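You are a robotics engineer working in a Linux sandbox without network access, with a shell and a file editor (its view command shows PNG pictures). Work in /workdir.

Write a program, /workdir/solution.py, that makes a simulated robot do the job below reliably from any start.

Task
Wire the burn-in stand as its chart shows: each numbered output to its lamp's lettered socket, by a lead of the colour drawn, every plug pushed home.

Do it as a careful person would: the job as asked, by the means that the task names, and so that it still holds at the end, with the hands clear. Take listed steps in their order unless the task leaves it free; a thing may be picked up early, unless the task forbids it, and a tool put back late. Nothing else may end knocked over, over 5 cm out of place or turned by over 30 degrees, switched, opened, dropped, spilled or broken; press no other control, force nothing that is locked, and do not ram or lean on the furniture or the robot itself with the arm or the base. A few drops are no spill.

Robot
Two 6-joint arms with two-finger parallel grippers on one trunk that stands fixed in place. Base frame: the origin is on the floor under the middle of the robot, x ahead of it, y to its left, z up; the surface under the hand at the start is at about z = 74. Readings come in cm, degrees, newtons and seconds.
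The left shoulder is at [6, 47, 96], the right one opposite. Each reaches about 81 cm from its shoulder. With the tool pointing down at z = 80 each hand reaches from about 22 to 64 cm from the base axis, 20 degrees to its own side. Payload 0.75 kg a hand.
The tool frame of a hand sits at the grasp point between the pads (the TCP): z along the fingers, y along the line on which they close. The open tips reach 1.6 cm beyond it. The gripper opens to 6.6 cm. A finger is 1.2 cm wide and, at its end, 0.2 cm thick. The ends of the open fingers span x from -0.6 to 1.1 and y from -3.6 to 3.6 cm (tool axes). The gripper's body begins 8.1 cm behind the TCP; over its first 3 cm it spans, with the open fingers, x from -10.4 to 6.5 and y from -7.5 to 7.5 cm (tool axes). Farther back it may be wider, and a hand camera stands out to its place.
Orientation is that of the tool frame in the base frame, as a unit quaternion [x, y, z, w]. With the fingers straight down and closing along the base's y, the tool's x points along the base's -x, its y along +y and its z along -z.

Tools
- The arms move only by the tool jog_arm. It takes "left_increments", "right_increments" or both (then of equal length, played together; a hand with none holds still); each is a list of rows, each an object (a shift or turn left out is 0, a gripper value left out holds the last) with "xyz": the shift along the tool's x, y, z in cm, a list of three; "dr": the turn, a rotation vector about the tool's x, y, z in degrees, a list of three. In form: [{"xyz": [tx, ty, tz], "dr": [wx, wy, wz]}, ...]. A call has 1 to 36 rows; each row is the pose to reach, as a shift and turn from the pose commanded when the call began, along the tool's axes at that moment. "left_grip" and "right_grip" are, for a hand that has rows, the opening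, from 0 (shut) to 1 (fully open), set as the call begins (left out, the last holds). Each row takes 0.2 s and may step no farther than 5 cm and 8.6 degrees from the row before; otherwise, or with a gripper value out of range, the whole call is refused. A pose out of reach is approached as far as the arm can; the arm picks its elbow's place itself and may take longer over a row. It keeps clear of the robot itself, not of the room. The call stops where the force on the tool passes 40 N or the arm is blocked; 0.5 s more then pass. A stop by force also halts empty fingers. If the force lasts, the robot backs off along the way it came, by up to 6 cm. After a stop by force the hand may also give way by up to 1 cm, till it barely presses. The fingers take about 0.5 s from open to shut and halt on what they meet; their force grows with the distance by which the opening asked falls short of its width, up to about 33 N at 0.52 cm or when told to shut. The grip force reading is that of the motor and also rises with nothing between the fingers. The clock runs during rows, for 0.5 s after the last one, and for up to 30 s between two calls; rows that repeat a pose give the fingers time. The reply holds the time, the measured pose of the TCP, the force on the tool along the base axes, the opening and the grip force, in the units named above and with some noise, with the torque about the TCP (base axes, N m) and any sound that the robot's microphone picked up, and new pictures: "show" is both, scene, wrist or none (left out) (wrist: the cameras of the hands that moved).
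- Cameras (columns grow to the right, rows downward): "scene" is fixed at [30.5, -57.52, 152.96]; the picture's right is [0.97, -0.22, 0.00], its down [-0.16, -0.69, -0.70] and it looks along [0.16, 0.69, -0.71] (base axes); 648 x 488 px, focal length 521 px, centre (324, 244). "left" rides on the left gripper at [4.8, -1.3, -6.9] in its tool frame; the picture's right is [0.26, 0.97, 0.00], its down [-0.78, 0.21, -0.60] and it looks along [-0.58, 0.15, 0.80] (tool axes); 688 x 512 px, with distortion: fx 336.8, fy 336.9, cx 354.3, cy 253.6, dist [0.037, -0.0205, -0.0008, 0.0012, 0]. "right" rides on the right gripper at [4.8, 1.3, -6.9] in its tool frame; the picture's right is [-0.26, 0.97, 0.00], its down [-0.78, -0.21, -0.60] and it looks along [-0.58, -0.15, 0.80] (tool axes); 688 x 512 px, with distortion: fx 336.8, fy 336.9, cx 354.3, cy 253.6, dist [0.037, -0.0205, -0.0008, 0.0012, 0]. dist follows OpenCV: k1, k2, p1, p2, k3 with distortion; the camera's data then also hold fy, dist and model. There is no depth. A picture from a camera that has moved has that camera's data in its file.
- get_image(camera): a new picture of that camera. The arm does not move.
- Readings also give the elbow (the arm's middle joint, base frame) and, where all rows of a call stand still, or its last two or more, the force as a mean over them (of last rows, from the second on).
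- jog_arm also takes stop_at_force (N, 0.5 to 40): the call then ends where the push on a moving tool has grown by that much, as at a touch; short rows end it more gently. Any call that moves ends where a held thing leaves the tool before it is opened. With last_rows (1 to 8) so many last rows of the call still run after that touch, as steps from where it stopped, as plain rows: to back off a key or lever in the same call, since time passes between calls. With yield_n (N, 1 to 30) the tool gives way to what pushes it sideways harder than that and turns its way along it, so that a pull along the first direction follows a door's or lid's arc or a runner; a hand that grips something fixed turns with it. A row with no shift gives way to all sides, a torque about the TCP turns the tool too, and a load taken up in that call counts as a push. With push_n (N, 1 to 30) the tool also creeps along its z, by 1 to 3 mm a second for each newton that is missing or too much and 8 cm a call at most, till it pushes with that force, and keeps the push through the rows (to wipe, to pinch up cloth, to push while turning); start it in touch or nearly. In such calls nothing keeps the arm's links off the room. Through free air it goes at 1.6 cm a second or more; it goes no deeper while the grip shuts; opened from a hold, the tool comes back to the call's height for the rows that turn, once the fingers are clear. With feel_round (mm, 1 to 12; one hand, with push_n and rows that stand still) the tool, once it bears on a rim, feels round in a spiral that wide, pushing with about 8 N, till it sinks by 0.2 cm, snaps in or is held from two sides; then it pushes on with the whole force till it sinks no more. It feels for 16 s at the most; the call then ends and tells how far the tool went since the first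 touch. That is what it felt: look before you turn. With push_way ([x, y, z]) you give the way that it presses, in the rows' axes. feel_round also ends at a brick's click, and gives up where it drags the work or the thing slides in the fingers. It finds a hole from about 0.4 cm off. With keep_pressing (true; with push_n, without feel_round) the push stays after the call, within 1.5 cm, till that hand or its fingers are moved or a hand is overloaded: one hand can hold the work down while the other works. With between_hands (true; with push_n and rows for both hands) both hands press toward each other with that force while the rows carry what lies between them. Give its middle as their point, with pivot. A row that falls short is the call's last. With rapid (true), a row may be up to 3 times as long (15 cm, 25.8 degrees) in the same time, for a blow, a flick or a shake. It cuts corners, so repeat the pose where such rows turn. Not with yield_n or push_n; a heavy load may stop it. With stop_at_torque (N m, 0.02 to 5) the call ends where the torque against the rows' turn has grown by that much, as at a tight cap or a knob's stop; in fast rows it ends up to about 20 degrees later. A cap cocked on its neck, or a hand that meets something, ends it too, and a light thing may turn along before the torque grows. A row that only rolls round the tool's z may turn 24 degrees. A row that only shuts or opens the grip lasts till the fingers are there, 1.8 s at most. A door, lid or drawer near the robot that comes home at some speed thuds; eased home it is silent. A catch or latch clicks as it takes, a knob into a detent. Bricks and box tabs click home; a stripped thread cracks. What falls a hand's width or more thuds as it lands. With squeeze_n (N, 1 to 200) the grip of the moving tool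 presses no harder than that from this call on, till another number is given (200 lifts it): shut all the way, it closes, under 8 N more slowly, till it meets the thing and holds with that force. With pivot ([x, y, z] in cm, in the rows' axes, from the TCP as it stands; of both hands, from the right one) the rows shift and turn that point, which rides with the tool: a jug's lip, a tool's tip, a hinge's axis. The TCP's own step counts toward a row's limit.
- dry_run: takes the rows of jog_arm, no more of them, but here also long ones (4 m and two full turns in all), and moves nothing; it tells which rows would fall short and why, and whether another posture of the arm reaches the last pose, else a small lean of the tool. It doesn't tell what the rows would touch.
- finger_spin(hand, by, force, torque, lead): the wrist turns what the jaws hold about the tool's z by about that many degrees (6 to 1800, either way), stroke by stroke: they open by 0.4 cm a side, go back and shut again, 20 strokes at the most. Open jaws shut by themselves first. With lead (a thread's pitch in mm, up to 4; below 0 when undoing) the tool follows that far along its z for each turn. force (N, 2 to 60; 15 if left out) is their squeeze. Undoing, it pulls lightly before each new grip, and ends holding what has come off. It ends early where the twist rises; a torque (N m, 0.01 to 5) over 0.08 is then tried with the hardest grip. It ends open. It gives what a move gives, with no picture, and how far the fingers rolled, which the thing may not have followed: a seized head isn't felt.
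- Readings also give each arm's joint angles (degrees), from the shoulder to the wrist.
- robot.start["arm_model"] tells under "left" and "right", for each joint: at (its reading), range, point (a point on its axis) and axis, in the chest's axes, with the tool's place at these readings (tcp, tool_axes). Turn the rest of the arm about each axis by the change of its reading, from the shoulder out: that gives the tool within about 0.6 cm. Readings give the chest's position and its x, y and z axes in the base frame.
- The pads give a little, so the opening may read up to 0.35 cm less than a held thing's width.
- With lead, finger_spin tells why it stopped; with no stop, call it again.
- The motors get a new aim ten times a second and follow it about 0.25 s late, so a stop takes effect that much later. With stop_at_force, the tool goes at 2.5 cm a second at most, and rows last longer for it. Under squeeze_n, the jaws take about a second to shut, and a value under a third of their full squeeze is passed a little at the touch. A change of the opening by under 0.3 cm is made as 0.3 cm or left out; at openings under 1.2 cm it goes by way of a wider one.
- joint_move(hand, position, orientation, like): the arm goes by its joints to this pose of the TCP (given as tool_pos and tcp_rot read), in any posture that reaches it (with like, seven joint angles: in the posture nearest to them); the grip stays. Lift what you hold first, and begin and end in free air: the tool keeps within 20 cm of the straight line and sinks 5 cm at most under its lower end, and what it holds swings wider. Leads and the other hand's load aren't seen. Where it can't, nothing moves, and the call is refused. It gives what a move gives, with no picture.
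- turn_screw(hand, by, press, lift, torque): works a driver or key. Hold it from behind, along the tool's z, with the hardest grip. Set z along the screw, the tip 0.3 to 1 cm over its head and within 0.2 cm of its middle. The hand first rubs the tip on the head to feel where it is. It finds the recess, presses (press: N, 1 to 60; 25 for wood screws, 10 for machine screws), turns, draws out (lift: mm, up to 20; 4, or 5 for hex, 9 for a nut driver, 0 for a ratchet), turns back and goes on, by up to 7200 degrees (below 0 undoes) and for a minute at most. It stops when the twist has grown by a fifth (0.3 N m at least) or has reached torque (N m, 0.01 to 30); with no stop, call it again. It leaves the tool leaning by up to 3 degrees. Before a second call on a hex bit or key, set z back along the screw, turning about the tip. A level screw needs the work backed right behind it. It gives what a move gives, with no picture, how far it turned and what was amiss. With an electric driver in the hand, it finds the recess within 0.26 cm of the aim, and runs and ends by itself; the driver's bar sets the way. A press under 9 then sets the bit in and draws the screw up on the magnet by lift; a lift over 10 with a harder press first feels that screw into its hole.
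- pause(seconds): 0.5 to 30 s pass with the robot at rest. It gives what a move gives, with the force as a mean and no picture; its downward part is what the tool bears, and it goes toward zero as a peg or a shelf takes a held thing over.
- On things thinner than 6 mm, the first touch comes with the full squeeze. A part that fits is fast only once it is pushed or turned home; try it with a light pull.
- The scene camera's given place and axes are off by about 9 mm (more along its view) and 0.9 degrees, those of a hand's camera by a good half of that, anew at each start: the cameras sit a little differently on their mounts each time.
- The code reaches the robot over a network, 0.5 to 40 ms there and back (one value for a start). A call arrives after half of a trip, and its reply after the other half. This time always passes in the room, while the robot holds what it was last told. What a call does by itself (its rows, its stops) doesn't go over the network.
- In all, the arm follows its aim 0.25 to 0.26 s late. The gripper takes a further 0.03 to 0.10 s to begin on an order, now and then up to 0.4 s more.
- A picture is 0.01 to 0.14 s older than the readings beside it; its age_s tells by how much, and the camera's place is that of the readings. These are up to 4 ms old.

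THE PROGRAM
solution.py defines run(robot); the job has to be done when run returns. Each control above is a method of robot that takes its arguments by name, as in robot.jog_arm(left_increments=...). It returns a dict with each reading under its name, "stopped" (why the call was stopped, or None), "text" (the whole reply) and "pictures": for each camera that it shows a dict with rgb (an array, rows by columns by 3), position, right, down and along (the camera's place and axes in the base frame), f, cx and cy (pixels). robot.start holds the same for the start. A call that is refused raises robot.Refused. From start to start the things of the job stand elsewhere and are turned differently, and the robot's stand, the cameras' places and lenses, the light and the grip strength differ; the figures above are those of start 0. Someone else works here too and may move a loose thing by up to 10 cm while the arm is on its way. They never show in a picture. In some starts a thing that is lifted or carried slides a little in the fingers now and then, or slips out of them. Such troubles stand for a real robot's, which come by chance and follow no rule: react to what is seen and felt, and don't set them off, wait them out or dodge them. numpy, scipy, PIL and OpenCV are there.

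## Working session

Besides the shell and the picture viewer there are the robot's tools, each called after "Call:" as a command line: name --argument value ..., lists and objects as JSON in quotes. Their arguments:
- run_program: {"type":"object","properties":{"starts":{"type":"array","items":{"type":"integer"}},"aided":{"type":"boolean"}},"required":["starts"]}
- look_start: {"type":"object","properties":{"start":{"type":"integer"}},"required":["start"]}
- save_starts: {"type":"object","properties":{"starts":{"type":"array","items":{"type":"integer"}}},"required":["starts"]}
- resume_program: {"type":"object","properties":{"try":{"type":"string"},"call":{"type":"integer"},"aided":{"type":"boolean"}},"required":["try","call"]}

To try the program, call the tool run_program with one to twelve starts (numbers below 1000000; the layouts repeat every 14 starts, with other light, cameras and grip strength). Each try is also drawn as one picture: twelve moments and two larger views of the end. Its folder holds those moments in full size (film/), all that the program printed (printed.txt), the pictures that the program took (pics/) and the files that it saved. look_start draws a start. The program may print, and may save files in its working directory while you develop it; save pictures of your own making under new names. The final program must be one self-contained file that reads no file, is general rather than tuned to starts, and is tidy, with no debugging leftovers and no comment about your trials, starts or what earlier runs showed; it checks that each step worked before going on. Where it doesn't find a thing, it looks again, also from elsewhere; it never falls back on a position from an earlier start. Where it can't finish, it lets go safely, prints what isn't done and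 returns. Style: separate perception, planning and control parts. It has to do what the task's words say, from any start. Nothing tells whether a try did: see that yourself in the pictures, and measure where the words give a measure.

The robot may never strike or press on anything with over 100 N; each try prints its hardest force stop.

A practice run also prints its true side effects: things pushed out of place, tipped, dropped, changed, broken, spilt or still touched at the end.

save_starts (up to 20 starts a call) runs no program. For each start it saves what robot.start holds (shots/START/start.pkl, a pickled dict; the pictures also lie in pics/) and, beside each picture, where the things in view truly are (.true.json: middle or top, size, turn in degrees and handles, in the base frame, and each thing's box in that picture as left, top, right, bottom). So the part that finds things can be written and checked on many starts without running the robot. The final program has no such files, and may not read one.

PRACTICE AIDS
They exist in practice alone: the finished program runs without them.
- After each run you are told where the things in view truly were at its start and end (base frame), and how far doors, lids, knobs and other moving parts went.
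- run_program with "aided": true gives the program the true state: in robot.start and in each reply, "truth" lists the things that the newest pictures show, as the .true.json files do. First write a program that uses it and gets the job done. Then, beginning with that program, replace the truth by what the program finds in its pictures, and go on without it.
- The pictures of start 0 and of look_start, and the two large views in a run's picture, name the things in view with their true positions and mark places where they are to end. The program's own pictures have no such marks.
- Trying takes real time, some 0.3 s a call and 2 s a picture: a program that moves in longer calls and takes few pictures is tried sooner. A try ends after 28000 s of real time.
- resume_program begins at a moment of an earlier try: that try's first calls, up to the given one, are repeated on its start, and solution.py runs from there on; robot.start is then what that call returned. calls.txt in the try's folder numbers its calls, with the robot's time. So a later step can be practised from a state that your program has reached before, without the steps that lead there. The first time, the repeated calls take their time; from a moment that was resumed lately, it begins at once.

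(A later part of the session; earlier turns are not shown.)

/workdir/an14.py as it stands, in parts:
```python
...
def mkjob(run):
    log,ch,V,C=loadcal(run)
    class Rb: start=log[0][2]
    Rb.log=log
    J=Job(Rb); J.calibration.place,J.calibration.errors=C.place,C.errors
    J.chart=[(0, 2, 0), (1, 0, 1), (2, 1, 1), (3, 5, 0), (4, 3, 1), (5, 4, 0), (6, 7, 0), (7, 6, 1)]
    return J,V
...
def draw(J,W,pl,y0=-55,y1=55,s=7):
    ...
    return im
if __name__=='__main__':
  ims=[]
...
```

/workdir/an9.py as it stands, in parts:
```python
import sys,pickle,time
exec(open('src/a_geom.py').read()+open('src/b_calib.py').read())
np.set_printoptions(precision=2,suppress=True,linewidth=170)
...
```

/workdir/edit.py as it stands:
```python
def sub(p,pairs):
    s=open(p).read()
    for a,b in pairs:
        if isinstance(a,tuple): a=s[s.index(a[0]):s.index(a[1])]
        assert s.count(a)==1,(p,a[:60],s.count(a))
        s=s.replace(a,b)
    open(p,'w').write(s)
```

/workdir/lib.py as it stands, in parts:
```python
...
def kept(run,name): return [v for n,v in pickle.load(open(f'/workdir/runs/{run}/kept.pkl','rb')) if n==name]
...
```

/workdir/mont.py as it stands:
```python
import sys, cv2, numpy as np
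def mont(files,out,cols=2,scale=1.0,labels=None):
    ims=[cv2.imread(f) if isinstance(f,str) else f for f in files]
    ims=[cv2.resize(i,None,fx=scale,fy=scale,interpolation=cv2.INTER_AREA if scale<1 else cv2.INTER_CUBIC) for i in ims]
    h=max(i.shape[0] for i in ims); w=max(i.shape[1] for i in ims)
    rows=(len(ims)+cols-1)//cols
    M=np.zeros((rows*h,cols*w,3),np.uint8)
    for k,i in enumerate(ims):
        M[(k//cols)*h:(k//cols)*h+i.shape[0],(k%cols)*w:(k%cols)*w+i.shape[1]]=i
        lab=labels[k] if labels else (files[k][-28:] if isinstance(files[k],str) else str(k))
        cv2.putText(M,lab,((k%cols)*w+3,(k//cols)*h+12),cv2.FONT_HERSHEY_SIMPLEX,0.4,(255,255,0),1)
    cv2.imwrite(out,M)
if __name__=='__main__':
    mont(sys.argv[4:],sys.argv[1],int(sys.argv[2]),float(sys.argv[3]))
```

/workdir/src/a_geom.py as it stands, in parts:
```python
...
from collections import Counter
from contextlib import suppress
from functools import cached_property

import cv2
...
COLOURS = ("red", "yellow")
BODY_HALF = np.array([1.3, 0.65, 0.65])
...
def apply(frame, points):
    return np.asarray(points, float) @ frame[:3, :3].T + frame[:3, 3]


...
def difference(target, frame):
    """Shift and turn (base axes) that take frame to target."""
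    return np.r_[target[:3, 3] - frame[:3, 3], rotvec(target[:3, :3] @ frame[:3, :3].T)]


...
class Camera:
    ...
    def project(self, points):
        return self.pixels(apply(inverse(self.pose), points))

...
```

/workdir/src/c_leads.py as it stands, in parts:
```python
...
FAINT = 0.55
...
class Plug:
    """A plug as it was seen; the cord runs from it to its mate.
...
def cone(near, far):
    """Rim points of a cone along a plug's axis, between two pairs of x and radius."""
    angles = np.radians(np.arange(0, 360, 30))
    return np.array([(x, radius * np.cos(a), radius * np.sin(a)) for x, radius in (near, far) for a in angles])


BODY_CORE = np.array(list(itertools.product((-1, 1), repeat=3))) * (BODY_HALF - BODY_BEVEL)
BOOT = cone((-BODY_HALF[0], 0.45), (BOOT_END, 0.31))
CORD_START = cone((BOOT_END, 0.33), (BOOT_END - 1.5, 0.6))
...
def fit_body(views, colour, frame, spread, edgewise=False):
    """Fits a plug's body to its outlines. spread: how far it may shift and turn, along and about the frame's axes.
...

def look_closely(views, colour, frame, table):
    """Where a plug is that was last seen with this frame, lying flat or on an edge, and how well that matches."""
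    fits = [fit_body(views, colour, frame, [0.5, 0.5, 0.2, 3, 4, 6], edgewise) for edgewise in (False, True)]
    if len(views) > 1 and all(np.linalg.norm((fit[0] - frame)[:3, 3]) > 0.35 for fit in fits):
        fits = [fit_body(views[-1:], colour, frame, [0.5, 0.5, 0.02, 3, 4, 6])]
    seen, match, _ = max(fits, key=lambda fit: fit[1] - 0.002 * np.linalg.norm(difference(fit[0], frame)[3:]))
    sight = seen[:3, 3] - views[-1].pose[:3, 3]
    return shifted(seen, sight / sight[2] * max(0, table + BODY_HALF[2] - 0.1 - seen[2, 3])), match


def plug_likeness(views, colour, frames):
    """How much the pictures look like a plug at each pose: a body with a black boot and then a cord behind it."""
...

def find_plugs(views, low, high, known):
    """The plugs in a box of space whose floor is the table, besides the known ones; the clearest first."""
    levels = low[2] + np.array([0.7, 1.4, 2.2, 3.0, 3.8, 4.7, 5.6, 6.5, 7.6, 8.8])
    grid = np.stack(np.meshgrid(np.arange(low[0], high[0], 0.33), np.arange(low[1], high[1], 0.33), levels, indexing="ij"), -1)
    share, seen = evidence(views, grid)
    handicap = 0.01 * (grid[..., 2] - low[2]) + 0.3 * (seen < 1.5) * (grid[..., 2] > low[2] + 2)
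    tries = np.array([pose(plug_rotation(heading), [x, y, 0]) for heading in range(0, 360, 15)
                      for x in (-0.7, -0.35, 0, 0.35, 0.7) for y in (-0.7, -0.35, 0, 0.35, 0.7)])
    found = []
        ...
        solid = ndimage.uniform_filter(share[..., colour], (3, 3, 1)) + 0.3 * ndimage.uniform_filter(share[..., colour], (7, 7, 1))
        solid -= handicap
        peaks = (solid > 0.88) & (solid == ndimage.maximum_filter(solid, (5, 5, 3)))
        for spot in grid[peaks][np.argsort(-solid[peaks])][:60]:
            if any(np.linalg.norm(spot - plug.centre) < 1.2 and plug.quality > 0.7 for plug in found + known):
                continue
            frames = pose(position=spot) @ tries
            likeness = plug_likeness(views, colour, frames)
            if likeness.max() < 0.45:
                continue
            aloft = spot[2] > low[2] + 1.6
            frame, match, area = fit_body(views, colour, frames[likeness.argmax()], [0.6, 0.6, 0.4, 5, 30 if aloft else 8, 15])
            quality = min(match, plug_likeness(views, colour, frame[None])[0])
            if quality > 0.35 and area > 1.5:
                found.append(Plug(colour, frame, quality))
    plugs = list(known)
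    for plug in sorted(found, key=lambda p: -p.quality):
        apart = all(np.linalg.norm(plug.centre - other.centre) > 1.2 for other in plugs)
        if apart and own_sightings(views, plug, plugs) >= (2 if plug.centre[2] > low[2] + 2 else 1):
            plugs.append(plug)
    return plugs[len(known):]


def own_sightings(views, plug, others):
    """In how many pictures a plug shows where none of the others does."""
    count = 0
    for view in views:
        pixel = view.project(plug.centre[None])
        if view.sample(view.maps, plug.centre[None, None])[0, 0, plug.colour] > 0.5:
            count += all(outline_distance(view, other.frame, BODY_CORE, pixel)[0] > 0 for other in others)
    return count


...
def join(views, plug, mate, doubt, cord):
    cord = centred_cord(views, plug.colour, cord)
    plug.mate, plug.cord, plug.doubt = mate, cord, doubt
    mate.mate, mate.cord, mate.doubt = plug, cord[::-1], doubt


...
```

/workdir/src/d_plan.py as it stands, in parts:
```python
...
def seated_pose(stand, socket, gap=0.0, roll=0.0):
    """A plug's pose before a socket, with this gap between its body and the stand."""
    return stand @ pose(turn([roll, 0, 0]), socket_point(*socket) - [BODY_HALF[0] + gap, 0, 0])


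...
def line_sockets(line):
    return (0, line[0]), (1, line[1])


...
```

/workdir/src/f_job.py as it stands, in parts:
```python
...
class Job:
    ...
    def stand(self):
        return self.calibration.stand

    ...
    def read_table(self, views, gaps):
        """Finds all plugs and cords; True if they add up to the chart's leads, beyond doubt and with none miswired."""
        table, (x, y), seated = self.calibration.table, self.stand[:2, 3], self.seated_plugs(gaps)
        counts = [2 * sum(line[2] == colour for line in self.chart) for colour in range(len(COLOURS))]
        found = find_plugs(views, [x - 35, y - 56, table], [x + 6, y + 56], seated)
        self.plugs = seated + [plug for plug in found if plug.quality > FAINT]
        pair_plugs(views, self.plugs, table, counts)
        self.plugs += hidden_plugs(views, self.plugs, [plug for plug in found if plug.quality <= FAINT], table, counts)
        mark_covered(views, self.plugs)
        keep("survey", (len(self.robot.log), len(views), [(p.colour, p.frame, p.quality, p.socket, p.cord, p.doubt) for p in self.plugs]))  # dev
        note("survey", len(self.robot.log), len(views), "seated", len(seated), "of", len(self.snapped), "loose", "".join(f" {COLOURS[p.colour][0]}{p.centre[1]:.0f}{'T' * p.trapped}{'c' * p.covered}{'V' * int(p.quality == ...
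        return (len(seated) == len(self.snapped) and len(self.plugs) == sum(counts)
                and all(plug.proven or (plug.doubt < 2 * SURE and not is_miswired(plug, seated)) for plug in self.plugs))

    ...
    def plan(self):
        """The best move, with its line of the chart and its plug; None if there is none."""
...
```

```bash
cd /workdir && cat src/b_calib.py
```

```text
# ---------------------------------------------------------------- perception: stand and calibration

NOMINAL_TABLE = 74.0
# Until the stand's ends are known, its rows count as longer.
ANY_COLUMNS = range(-6, COLUMNS + 6)


def find_dots(rgb):
    """Dark round spots on a light ground: rows of column, row and half-length in pixels."""
    grey = rgb.astype(np.float32).mean(2)
    disc = cv2.getStructuringElement(cv2.MORPH_ELLIPSE, (33, 33))
    ground = cv2.morphologyEx(cv2.GaussianBlur(grey, (0, 0), 0.7), cv2.MORPH_CLOSE, disc)
    dark = (grey < 0.62 * ground) & (ground > 45)
    count, labels, stats, _ = cv2.connectedComponentsWithStats(dark.astype(np.uint8))
    dots = []
    for label in range(1, count):
        x, y, w, h, area = stats[label]
        inside = min(x, y) >= 3 and x + w + 3 <= grey.shape[1] and y + h + 3 <= grey.shape[0]
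        if area < 5 or max(w, h) > 40 or not inside:
            continue
        window = np.s_[y - 2:y + h + 2, x - 2:x + w + 2]
        spot = labels[window] == label
        spread = np.linalg.eigvalsh(np.cov(np.nonzero(spot), bias=True) + np.eye(2) / 12)
        if area < 0.95 * 4 * np.pi * np.sqrt(spread.prod()) or spread[1] > 5 * spread[0]:
            continue
        weight = np.clip(0.85 - grey[window] / ground[window], 0, 1) * ndimage.binary_dilation(spot, np.ones((3, 3)))
        row, column = ndimage.center_of_mass(weight)
        dots.append((x - 2 + column, y - 2 + row, 2 * np.sqrt(spread[1])))
    return np.array(dots).reshape(-1, 3)


def match_dots(camera, dots, points, slack):
    """Pairs points with dots, for a camera whose aim may be off by slack degrees.

    Returns the indices of the points, their pixels and the camera pose that fits them, or None.
    """
    if len(dots) < 3:
        return None
    local = apply(inverse(camera.pose), points)
    expected, seen = unit(local), unit(camera.local_rays(dots[:, :2]))
    bore = 2 * dots[None, :, 2] * local[:, 2:] / camera.matrix[0, 0]
    near = expected @ seen.T > np.cos(np.radians(slack))
    pairs = np.argwhere(near & (np.abs(bore / SOCKET_BORE - 1.1) < 0.4))
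    best_score, best = 0.0, []
    for (i, j), (k, m) in itertools.combinations(pairs, 2):
        if i == k or j == m:
            continue
        a, b = expected[[i, k]], seen[[j, m]]
        aim = orthonormal(b.T @ a + np.outer(np.cross(*b), np.cross(*a)))
        if np.linalg.norm(rotvec(aim)) > slack:
            continue
        miss = np.degrees(np.linalg.norm(expected[pairs[:, 0]] @ aim.T - seen[pairs[:, 1]], axis=1))
        chosen = {pairs[n, 0]: n for n in np.argsort(-miss) if miss[n] < 1.5}
        score = sum(2 - miss[n] for n in chosen.values())
        if score > best_score:
            best_score, best = score, [pairs[n] for n in chosen.values()]
    while len(best) >= 3:
        index, pixels = [i for i, _ in best], dots[[j for _, j in best], :2]

        def residuals(step):
            error = camera.pixels(apply(inverse(moved(camera.pose, step)), points[index])) - pixels
            return np.r_[np.nan_to_num(error.ravel(), nan=99) / 0.08, step[:3] / (0.25 * slack), step[3:] / (0.5 * slack)]

        fit = least_squares(residuals, np.zeros(6), method="lm")
        error = 0.08 * np.linalg.norm(fit.fun[:-6].reshape(-1, 2), axis=1)
        if error.max() < 0.3 and np.abs(fit.fun[-6:]).max() < 2.5:
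            return index, pixels, moved(camera.pose, fit.x)
        best.pop(int(error.argmax()))
    return None


def finger_edge(grey, start, end, outward, reach):
    """The straight edge of a dark finger near the line start-end, as a line in homogeneous pixels."""
    normal = unit([start[1] - end[1], end[0] - start[0]])
    normal = normal * np.sign(normal @ outward)
    offsets = np.arange(-reach, reach + 0.1, 0.25)
    along = np.linspace(0.15, 0.85, 24)[:, None] * (end - start) + start
    grid = along[:, None] + offsets[None, :, None] * normal
    profile = ndimage.map_coordinates(grey, [grid[..., 1], grid[..., 0]], order=1, mode="nearest")
    slope = np.clip(ndimage.gaussian_filter1d(profile, 3, axis=1, order=1), 0, None)
    found = along + offsets[slope.argmax(1), None] * normal
    dx, dy, x, y = cv2.fitLine(found.astype(np.float32), cv2.DIST_L1, 0, 0.01, 0.01).ravel()
    return np.array([-dy, dx, dy * x - dx * y])


def find_finger_corners(cameras, mount, opening):
    """Pixels of the end corners of both open fingers, from pictures with changing backgrounds."""
    grey = np.max([camera.rgb for camera in cameras], 0).astype(np.float32).mean(2)
    camera = cameras[0]
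    outlines = []
    for sign in (-1, 1):
        near, far = (FINGER_CORNERS + [0, opening / 2, 0]) * [1, sign, 1]
        outline = np.array([near + [0.8, sign * 1.0, -3.0], near, far, far + [-0.6, 0, -3.0]])
        outlines.append(camera.pixels(apply(inverse(mount), outline)))
    found = []
    for outline in outlines:
        inner = outline.mean(0)
        normals = []
        for a, b in zip(outline, outline[1:]):
            normal = unit([a[1] - b[1], b[0] - a[0]])
            normals.append(normal * np.sign(normal @ (a - inner)))
        spots = np.concatenate([a + np.linspace(0.1, 0.9, 8)[:, None] * (b - a) for a, b in zip(outline, outline[1:])])
        across = np.repeat(normals, 8, axis=0)
        shifts = np.mgrid[-100:101:2, -100:101:2].reshape(2, -1).T
        sides = [ndimage.map_coordinates(grey, np.moveaxis((spots + side * across)[None] + shifts[:, None], -1, 0)[::-1],
                                         order=1, mode="nearest") for side in (3, -3)]
        outline = outline + shifts[np.mean(np.log(sides[0] + 5) - np.log(sides[1] + 5), 1).argmax()]
        lines = [finger_edge(grey, a, b, normal, 9) for a, b, normal in zip(outline, outline[1:], normals)]
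        for first, second in zip(lines, lines[1:]):
            corner = np.cross(first, second)
            found.append(corner[:2] / corner[2])
    return np.array(found)


class Calibration:
    """The stand's place and each arm's joint, camera and finger offsets, fitted to sightings of sockets."""

    ARM_SPREAD = np.r_[1.0, 0.5, 0.5, 3.0, 3.0, 5.0, 0.45, 0.45, 0.8, [0.5] * 3, [0.1] * 3]

    def __init__(self):
        self.place = np.array([0.0, 0.0, NOMINAL_TABLE + OUTPUT_HEIGHT, 0.0])
        self.errors = {side: np.zeros(15) for side in SIDES}
        self.sightings = {side: [] for side in SIDES}
        self.fingers = {}

    @staticmethod
    def stand_pose(place):
        return pose(turn([0, 0, place[3]]), place[:3])

    @property
    def stand(self):
        return self.stand_pose(self.place)

    @property
    def table(self):
        return table_height(self.stand)

    def offsets(self, side):
        return self.errors[side][:6]

    def finger_shift(self, side):
        """Where the fingers' frame lies in the tool frame of the arm's model."""
        return pose(position=self.errors[side][12:])

    @staticmethod
    def true_poses(errors, axes, points, read_poses):
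        """True camera poses for a stack of readings."""
        frames = read_poses @ pose(turn(errors[9:12]), errors[6:9])
        for j in reversed(range(6)):
            joint = np.tile(np.eye(4), (len(frames), 1, 1))
            joint[:, :3, :3] = Rotation.from_rotvec(axes[:, j] * errors[j], degrees=True).as_matrix()
            joint[:, :3, 3] = points[:, j] - np.einsum("nij,nj->ni", joint[:, :3, :3], points[:, j])
            frames = joint @ frames
        return frames

    @staticmethod
    def true_mount(errors, view):
        """The true pose of a hand's camera in the fingers' frame."""
        return shifted(view.read_mount @ pose(turn(errors[9:12]), errors[6:9]), -errors[12:])

    def aim(self, view):
        """Sets the pose of a hand's picture to the best estimate."""
        view.pose = self.true_poses(self.errors[view.side], view.axes[None], view.points[None], view.read_pose[None])[0]

    def search(self, view, slack):
        """Guesses the stand's place, up to whole columns; True if the picture shows both rows of sockets."""
        self.aim(view)
        lattice = np.array([socket_point(row, column) for row in (0, 1) for column in ANY_COLUMNS])
        guesses = []
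        for x, y in itertools.product(np.arange(44.0, 62.0, 3.0), np.arange(0.0, COLUMN_PITCH, 3.0)):
            place = np.r_[x, y, self.place[2:]]
            match = match_dots(view, view.dots, lattice + place[:3], slack)
            if match is not None and len(match[0]) >= 5 and min(np.bincount(np.array(match[0]) // len(ANY_COLUMNS), minlength=2)) >= 2:
                step = difference(match[2], view.pose)
                guesses.append((len(match[0]) - 0.1 * np.linalg.norm(step[:3]), place - np.r_[step[:2], 0, 0]))
        if guesses:
            self.place = max(guesses, key=lambda guess: guess[0])[1]
        return bool(guesses)

    def add(self, view, slack, columns):
        """Takes in the sockets that a picture shows; returns how many."""
        self.aim(view)
        names = np.array([(row, column) for row in (0, 1) for column in columns])
        match = match_dots(view, view.dots, apply(self.stand, [socket_point(*name) for name in names]), slack)
        if match is None or (slack > 3 and len(match[0]) < 4):
            return 0
        self.sightings[view.side].append((view, names[match[0]], match[1]))
        return len(match[0])

    def match_anew(self, views, columns):
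        """Matches all pictures again under the present estimate; returns in how many of them each column shows."""
        self.sightings = {side: [] for side in SIDES}
        for view in views:
            self.add(view, 2.5, columns)
        return Counter(int(column) for side in SIDES for _, names, _ in self.sightings[side] for _, column in names)

    def solve(self):
        data = {}
        for side, sightings in self.sightings.items():
            if sightings:
                views = [view for view, _, _ in sightings]
                data[side] = (np.array([v.axes for v in views]), np.array([v.points for v in views]), np.array([v.read_pose for v in views]),
                              np.concatenate([[n] * len(s[1]) for n, s in enumerate(sightings)]),
                              np.array([socket_point(*name) for s in sightings for name in s[1]]),
                              np.concatenate([s[2] for s in sightings]))
        start = np.concatenate([self.place] + [self.errors[side] for side in SIDES])

        def residuals(values):
            parts = [(values[:4] - start[:4]) / 5.0]
            for side, errors in zip(SIDES, values[4:].reshape(2, 15)):
                parts.append(errors / self.ARM_SPREAD)
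                if side not in self.fingers:
                    continue
                lens, corners, seen = self.fingers[side]
                parts.append((lens.pixels(apply(inverse(self.true_mount(errors, lens)), corners)) - seen).ravel() / 0.8)
                if side in data:
                    axes, points, read_poses, which, sockets, pixels = data[side]
                    frames = self.true_poses(errors, axes, points, read_poses)[which]
                    offsets = apply(self.stand_pose(values[:4]), sockets) - frames[:, :3, 3]
                    parts.append((lens.pixels(np.einsum("nij,ni->nj", frames[:, :3, :3], offsets)) - pixels).ravel() / 0.6)
            return np.nan_to_num(np.concatenate(parts), nan=99.0)

        fit = least_squares(residuals, start, loss="soft_l1", f_scale=2.0, max_nfev=30)
        self.place = fit.x[:4]
        self.errors = dict(zip(SIDES, fit.x[4:].reshape(2, 15)))
        self.fit_rms = np.sqrt(np.mean(fit.fun ** 2))  # dev

    def adopt(self, other, side):
        self.errors[side], self.fingers[side] = other.errors[side], other.fingers[side]

    def fit(self, views):
        """Fits everything to the pictures of both hands; True if they show the whole stand."""
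        for side in SIDES:
            own = calibrate_arm([view for view in views if view.side == side])
            if own is None:
                return False
            self.adopt(own, side)
            if side == "left":
                self.place, self.sightings = own.place, own.sightings
            else:
                columns = round(apply(inverse(self.stand), own.stand[:3, 3])[1] / COLUMN_PITCH)
                self.sightings[side] = [(view, names - [0, columns], pixels) for view, names, pixels in own.sightings[side]]
        self.solve()
        seen = self.match_anew(views, ANY_COLUMNS)
        first = max(ANY_COLUMNS, key=lambda first: sum(seen[first + n] for n in range(COLUMNS)))
        self.place[:3] = apply(self.stand, [0, -first * COLUMN_PITCH, 0])
        seen = self.match_anew(views, range(COLUMNS))
        self.solve()
        self.seen = seen  # dev
        for view in views:
            self.aim(view)
        return all(seen[column] for column in range(COLUMNS))


def calibrate_arm(views):
    """The calibration of one arm that explains most of its pictures, or None."""
    if len(views) < 5:
        return None
    lens, side, unplaced = views[0], views[0].side, Calibration()
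    corners = np.concatenate([(FINGER_CORNERS + [0, lens.opening / 2, 0]) * [1, sign, 1] for sign in (-1, 1)])
    for _ in range(2):
        mount = unplaced.true_mount(unplaced.errors[side], lens)
        unplaced.fingers[side] = lens, corners, find_finger_corners(views, mount, lens.opening)
        unplaced.solve()
    best = 0, None
    for slack, seed in itertools.product((12, 20), views):
        own = Calibration()
        own.adopt(unplaced, side)
        if not own.search(seed, slack):
            continue
        for view in sorted(views, key=lambda view: np.linalg.norm(difference(view.read_pose, seed.read_pose) / [1, 1, 1, 2, 2, 2])):
            if own.add(view, slack if len(own.sightings[side]) < 3 else 4, ANY_COLUMNS):
                own.solve()
        count = own.match_anew(views, ANY_COLUMNS).total()
        note("  arm", side, slack, views.index(seed), count, len(own.sightings[side]))  # dev
        best = max(best, (count, own), key=lambda option: option[0])
        if len(own.sightings[side]) > 0.75 * len(views):
            break
    return best[1] if best[0] >= 25 else None


class HandView(Camera):
    """A picture of a hand's camera, with the arm's posture when it was taken."""

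    def __init__(self, reply, side, chain):
        super().__init__(reply["pictures"][side])
        self.side = side
        self.opening = reply[side + "_width"]
        _, self.axes, self.points = chain.forward(np.array(reply[side + "_joint angles"])[chain.used])
        self.read_mount = inverse(read_tool(reply, side)) @ self.read_pose
        self.maps = colour_maps(self.rgb)

    @cached_property
    def dots(self):
        return find_dots(self.rgb)


def read_tool(reply, side):
    return pose(Rotation.from_quat(reply[side + "_tcp_rot"]).as_matrix(), reply[side + "_tool_pos"])
```

```bash
cd /workdir && cat > an50.py <<'E'
exec(open('an14.py').read().split("if __name__")[0])
for run,calls in eval(sys.argv[1]):
    WANT=lambda i:any(c-17<i<c for c in calls)
    J,V=mkjob(run)
    for call,n,plugs in kept(run,'survey'):
        if call in calls:
            W=[v for v in V if v.call<call][-n:]
            socks={p[3]:p[0] for p in plugs if p[3]}; socks.setdefault((1,1),1)
            for s,c in socks.items():
                home=seated_pose(J.stand,s); f,m,a=fit_body(W,c,home,[0.5,0.15,0.15,20,3,3])
                per=[]
                for v in W:
                    g,mm,aa=fit_body([v],c,home,[0.3,0.3,0.3,20,3,3])
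                    if aa>1: per.append(f'{v.side[0]}{W.index(v)}:{mm:.2f}{difference(g,home)[:3].round(1)}')
                print(call,s,difference(f,home),round(m,2),round(a,1),' '.join(per) if s in((1,1),(1,4),(0,1)) else '')
E
python3 an50.py "(('017_start35',(475,1832)),)"; python3 - <<'E'
exec(open('/workdir/lib.py').read())
for r in ('017_start35','017_start34','017_start16','014_start21'):
    p,e=kept(r,'cal')[0]; print(r,p); print(e['left']); print(e['right'])
E
```

```text
475 (0, 1) [-0.19 -0.04  0.13 -0.15 -1.11 -1.33] 0.9 20.8 l0:0.90[-0.1 -0.1  0. ] l2:0.94[-0.1  0.1 -0.1] l3:0.91[ 0.2  0.1 -0.5] l4:0.92[ 0.1  0.  -0.2] l6:0.97[-0.1 -0.2  0.2] l7:0.91[-0.3  0.2  0.4]
475 (1, 0) [-0.26  0.04  0.08 10.07  0.84  1.19] 0.86 10.6 
475 (0, 7) [ 0.11 -0.01 -0.02  0.39 -3.41  1.98] 0.92 13.9 
475 (1, 6) [ 0.2  -0.04 -0.14 -7.8  -1.93  1.62] 0.86 5.9 
475 (0, 6) [ 0.06  0.01  0.06  5.   -1.27  2.25] 0.94 10.6 
475 (1, 7) [ 0.06  0.03 -0.04  0.32 -0.43  1.91] 0.89 5.4 
475 (0, 5) [-0.01 -0.01  0.15 -4.05 -2.03 -0.1 ] 0.92 13.2 
475 (1, 4) [-0.32 -0.09  0.35  8.61  3.78  0.92] 0.84 4.2 l1:0.85[-0.2 -0.1  0.3] r8:0.90[ 0.5  0.  -0.2]
475 (1, 1) [-0.62 -0.07  0.41 17.91  3.13  0.33] 0.83 5.5 l3:0.86[ 0.6  0.3 -0.6] l5:0.84[ 0.2 -0.2 -0.2]
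1832 (0, 1) [-0.22  0.01  0.12 -4.65 -0.95 -0.33] 0.89 20.8 l0:0.93[-0.1 -0.   0. ] l2:0.94[-0.   0.2 -0.2] l3:0.92[ 0.2  0.1 -0.5] l4:0.89[-0.9  0.1  1.3] l6:0.93[-0.2 -0.2  0.1] l7:0.95[ 0.  -0.2 -0.2]
1832 (1, 0) [-0.17  0.09  0.02 11.26  1.5   0.8 ] 0.86 10.4 
1832 (0, 7) [ 0.1  -0.02 -0.02 -1.98 -3.98  2.25] 0.93 13.8 
1832 (0, 6) [ 0.06  0.01  0.05  8.54 -1.42  1.71] 0.94 10.2 
1832 (0, 5) [ 0.03 -0.02  0.07 -3.87 -3.49 -1.47] 0.93 14.0 
1832 (0, 2) [-0.14 -0.04  0.1  -0.25 -1.21  0.02] 0.9 20.0 
1832 (0, 0) [-0.25 -0.05  0.21 -0.94 -0.22  0.27] 0.92 15.0 
1832 (1, 2) [-0.17 -0.03  0.05 -1.34  0.63 -0.3 ] 0.86 5.7 
1832 (0, 3) [-0.11 -0.04  0.08 -2.07 -0.1   1.44] 0.94 14.0 
1832 (1, 5) [ 0.25  0.01 -0.18 -4.08 -3.18  0.66] 0.89 2.7 
1832 (0, 4) [-0.08 -0.01  0.13 -5.83  2.02 -0.11] 0.91 15.3 
1832 (1, 4) [-0.23  0.07  0.25 -7.59  4.57 -1.75] 0.83 4.1 l1:0.82[ 0.1 -0.   0.1] r8:0.91[ 0.6  0.2 -0.4]
1832 (1, 7) [ 0.13  0.03 -0.11  4.87 -1.62  1.23] 0.9 5.4 
1832 (1, 6) [ 0.13  0.02 -0.08 -5.29 -2.51  0.78] 0.87 5.8 
1832 (1, 3) [ 0.3   0.08 -0.31  7.19 -0.85  0.9 ] 0.84 2.8 
1832 (1, 1) [-0.52 -0.1   0.34 15.38  3.09  1.49] 0.82 5.4 l3:0.87[ 0.5  0.2 -0.6] l5:0.86[-0.1 -0.2  0.1]
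017_start35 [50.92  5.64 77.06 -0.42]
[-0.66 -0.23 -0.23  3.39 -1.42 -0.6  -0.41 -0.4  -0.86  0.47 -0.38  0.59  0.1  -0.02  0.02]
[ 0.11  0.07  0.29 -1.9  -0.86  0.28  0.66 -0.08 -0.66  0.28 -0.12 -0.19 -0.02 -0.07 -0.27]
017_start34 [50.31 -8.82 76.85  0.02]
[-0.69 -0.27  0.14  1.54  1.09 -2.93 -0.02  0.4   0.8   0.42 -0.1   0.01 -0.05 -0.06  0.3 ]
[ 0.87  0.16  0.15 -2.64 -0.15  2.5   0.11  0.41  0.27  0.53 -0.57  0.01  0.04  0.01 -0.03]
017_start16 [50.75  6.74 77.    0.75]
[-1.01 -0.13  0.26  0.99  0.14 -0.46 -0.04 -0.05 -0.3  -0.78  0.16  0.39  0.06 -0.05 -0.12]
[-0.11 -0.36  0.25  2.26 -3.14 -1.18 -0.71 -0.11  0.42 -0.56 -0.4   0.49  0.14 -0.03 -0.01]
014_start21 [50.97  5.94 76.95 -0.3 ]
[-0.79  0.04 -0.32  3.3  -1.37 -0.4  -1.05  0.67  0.8   0.13 -0.02 -0.29  0.02  0.1  -0.02]
[ 0.3   0.07  0.16 -1.81 -0.88  0.18 -0.3   0.58 -0.34 -0.08 -0.17 -0.15 -0.05 -0.01 -0.06]
```

```bash
cd /workdir && cat > an51.py <<'E'
exec(open('an14.py').read().split("if __name__")[0])
for run,calls in eval(sys.argv[1]):
    WANT=lambda i:any(c-32<i<c for c in calls)
    J,V=mkjob(run)
    for call,n,plugs in kept(run,'survey'):
        if call in calls:
            W=[v for v in V if v.call<call][-n:]
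            seated=[Plug(p[0],p[1],socket=p[3]) for p in plugs if p[3]]
            table,(x,y)=J.calibration.table,J.stand[:2,3]
            found=find_plugs(W,[x-35,y-56,table],[x+6,y+56],seated)
            print(run,call,n)
            for p in found:
                f,m,a=fit_body(W,p.colour,p.frame,[0.3,0.3,0.3,5,8,15])
                print('  ',COLOURS[p.colour],p.centre,round(p.heading),'q %.2f match %.2f like %.2f'%(p.quality,m,plug_likeness(W,p.colour,p.frame[None])[0]))
            for v in W: v.__dict__.pop('maps',0)
E
python3 an51.py "(('017_start34',(924,1392)),('017_start31',(1117,1400)),('017_start35',(1161,)))"
```

```text
017_start34 924 28
   yellow [34.16 -1.06 74.59] -61 q 0.92 match 0.92 like 0.96
   yellow [31.35  0.55 74.62] -93 q 0.87 match 0.90 like 0.87
   yellow [ 37.71 -33.6   74.83] 27 q 0.80 match 0.86 like 0.80
   yellow [ 38.22 -35.13  74.56] 2 q 0.80 match 0.86 like 0.80
   yellow [ 34.4  -35.33  74.5 ] -165 q 0.54 match 0.71 like 0.54
   yellow [31.29  3.66 73.96] 100 q 0.44 match 0.65 like 0.44
   red [46.39  9.81 74.73] -73 q 0.38 match 0.86 like 0.38
017_start34 1392 28
   yellow [ 31.83 -43.69  74.73] 66 q 0.76 match 0.88 like 0.76
   yellow [ 29.97 -46.78  74.56] -124 q 0.51 match 0.61 like 0.51
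017_start31 1117 28
   yellow [34.4  21.24 75.06] -75 q 0.62 match 0.87 like 0.62
   yellow [32.49 24.5  74.52] 132 q 0.39 match 0.64 like 0.39
017_start31 1400 28
   yellow [32.19 24.69 75.02] -75 q 0.53 match 0.85 like 0.53
017_start35 1161 28
   yellow [55.56 28.14 82.93] 2 q 0.68 match 0.80 like 0.68
   yellow [39.33 -9.92 74.88] 5 q 0.68 match 0.86 like 0.68
```

```bash
cd /workdir && python3 - <<'E'
from edit import sub
sub('src/a_geom.py',[("from contextlib import suppress\n","from contextlib import suppress\nfrom copy import copy\n")])
sub('src/c_leads.py',[
('''BOOT = cone(''','''BODY_CORNERS = np.sign(BODY_CORE) * BODY_HALF
BOOT = cone('''),
('''def look_closely(views''','''def blanked(views, plugs):
    """Copies of the pictures in which the bodies of these plugs count as out of sight."""
    copies = [copy(view) for view in views]
    for view, original in zip(copies, views):
        outlines = [view.project(apply(plug.frame, BODY_CORNERS)) for plug in plugs]
        view.maps = original.maps.copy()
        for outline in outlines:
            if not np.isnan(outline).any():
                cv2.fillConvexPoly(view.maps, cv2.convexHull(np.round(outline).astype(np.int32)), (0, 0, 0, 0))
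    return copies


def neighbours(plug, plugs):
    """The other plugs of its colour that lie close to a plug."""
    return [other for other in plugs if other is not plug and other.colour == plug.colour and other.quality > FAINT
            and np.linalg.norm(other.centre - plug.centre) < 3.0]


def look_closely(views'''),
("            quality = min(match, plug_likeness(views, colour, frame[None])[0])\n","            quality = np.clip(plug_likeness(views, colour, frame[None])[0], match - 0.28, match)\n"),
("            if likeness.max() < 0.45:","            if likeness.max() < least_likeness:"),
("def find_plugs(views, low, high, known):","def find_plugs(views, low, high, known, least_likeness=0.45):"),
('''def own_sightings(views''','''def find_more_plugs(views, low, high, known, found):
    """Searches again without the plugs that are clear, as one may lie against another; gives these and the new ones."""
    clear = [plug for plug in found if plug.quality > FAINT]
    plugs = clear + find_plugs(blanked(views, known + clear), low, high, known + clear, 0.3)
    for plug in plugs:
        if neighbours(plug, plugs):
            plug.frame = fit_body(blanked(views, neighbours(plug, plugs)), plug.colour, plug.frame, [0.4, 0.4, 0.3, 5, 8, 12])[0]
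    return plugs


def own_sightings(views'''),
])
sub('src/f_job.py',[
('''        found = find_plugs(views, [x - 35, y - 56, table], [x + 6, y + 56], seated)
''','''        box = [x - 35, y - 56, table], [x + 6, y + 56]
        found = find_plugs(views, *box, seated)
        if len(seated) + sum(plug.quality > FAINT for plug in found) < sum(counts):
            found = find_more_plugs(views, *box, seated, found)
'''),
])
E
cat > an52.py <<'E'
exec(open('an14.py').read().split("if __name__")[0])
ims=[]
def note(*a):
    if a[0]=='survey': print(*a[2:10])
for run,calls in eval(sys.argv[1]):
    WANT=lambda i:any(c-32<i<c for c in calls)
    J,V=mkjob(run)
    for call,n,plugs in kept(run,'survey'):
        if call in calls:
            W=[v for v in V if v.call<call][-n:][:14]
            J.snapped={p[3]:next(l for l in J.chart if p[3] in line_sockets(l)) for p in plugs if p[3]}
            t=time.time(); ok=J.read_table(W,{k:0.0 for k in J.snapped}); print(run,call,ok,round(time.time()-t),[(p.centre,round(p.heading),round(float(p.quality),2)) for p in J.plugs if p.socket is None][:4])
            pl=J.plan() if len(sys.argv)>2 else None
            ims.append(draw(J,W,pl,s=7))
            for v in W: v.__dict__.pop('maps',0)
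mont(ims,'tmp/m.png',2,1.0)
E
python3 an52.py "(('017_start34',(266,655,924,1392)),('017_start31',(1037,1117,1400,1670)),('017_start35',(388,1057)))" | sed 's/array//g' | cut -c1-230
```

```text
14 seated 5 of 5 loose  r10?50 r8c r4 r-11 r-15c y-21c y-25 y-32 y-37c r-41c r-45 [((1, 2), 50, '')]
017_start34 266 False 12 [(([36.98,  3.82, 74.35]), -27, 0.93), (([ 44.14, -14.65,  74.45]), 40, 0.93), (([ 41.22, -11.11,  74.46]), 41, 0.93), (([ 44.77, -44.52,  74.48]), -9, 0.93)]
14 seated 9 of 9 loose  r10 r8c r4 y-17 y-17T y-34 y-35 []
017_start34 655 True 10 [(([36.97,  3.81, 74.38]), -27, 0.93), (([ 38.32, -16.8 ,  74.7 ]), -84, 0.85), (([39.03,  7.87, 74.5 ]), -27, 0.83), (([ 38.25, -35.16,  74.43]), 3, 0.8)]
14 seated 11 of 11 loose  r10 y1 y-1 y-34 y-35 []
017_start34 924 True 9 [(([34.16, -1.09, 74.48]), -61, 0.9), (([ 38.24, -35.16,  74.47]), 3, 0.8), (([31.37,  0.5 , 74.85]), -94, 0.8), (([ 37.71, -33.58,  74.89]), 26, 0.79)]
14 seated 13 of 13 loose  r9 y-44 y-44 [((1, 3), 40, ''), ((0, 4), 40, '')]
017_start34 1392 False 10 [(([ 33.71, -43.9 ,  74.44]), 35, 0.7), (([45.83,  9.34, 74.66]), -48, 0.65), (([ 32.01, -43.96,  74.33]), 45, 0.62)]
14 seated 14 of 14 loose  y19 y18 [((0, 5), 38, ''), ((1, 4), 38, '')]
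017_start31 1037 False 11 [(([36.37, 17.72, 74.88]), -65, 0.67), (([37.96, 18.62, 74.71]), -39, 0.88)]
14 seated 14 of 14 loose  y22 y21 [((0, 5), 38, ''), ((1, 4), 38, '')]
017_start31 1117 False 13 [(([35.85, 21.99, 74.8 ]), -37, 0.8), (([34.29, 21.17, 75.06]), -61, 0.9)]
14 seated 14 of 14 loose  y25 y25 [((0, 5), 33, ''), ((1, 4), 33, '')]
017_start31 1400 False 13 [(([32.07, 24.64, 75.  ]), -65, 0.57), (([33.73, 25.28, 74.75]), -37, 0.86)]
14 seated 14 of 14 loose  y28 y28 [((0, 5), 38, ''), ((1, 4), 38, '')]
017_start31 1670 False 11 [(([31.11, 27.99, 74.88]), -78, 0.61), (([32.98, 28.15, 74.8 ]), -45, 0.79)]
14 seated 8 of 8 loose  r44 r40 r20 r16 y14c y10 y-10 y-11 []
017_start35 388 True 10 [(([38.82, 20.06, 74.71]), -32, 0.95), (([36.47, 16.02, 74.74]), -33, 0.92), (([43.93, 14.46, 74.76]), -23, 0.9), (([42.38, 10.1 , 74.75]), -19, 0.9)]
14 seated 12 of 12 loose  r14 r-5 y-10 y-11 []
017_start35 1057 True 12 [(([37.58, 14.32, 74.79]), 72, 0.91), (([39.19, -9.74, 74.78]), 15, 0.74), (([ 40.41, -10.87,  74.78]), 17, 0.89), (([38.39, -4.77, 75.63]), -51, 0.61)]
```

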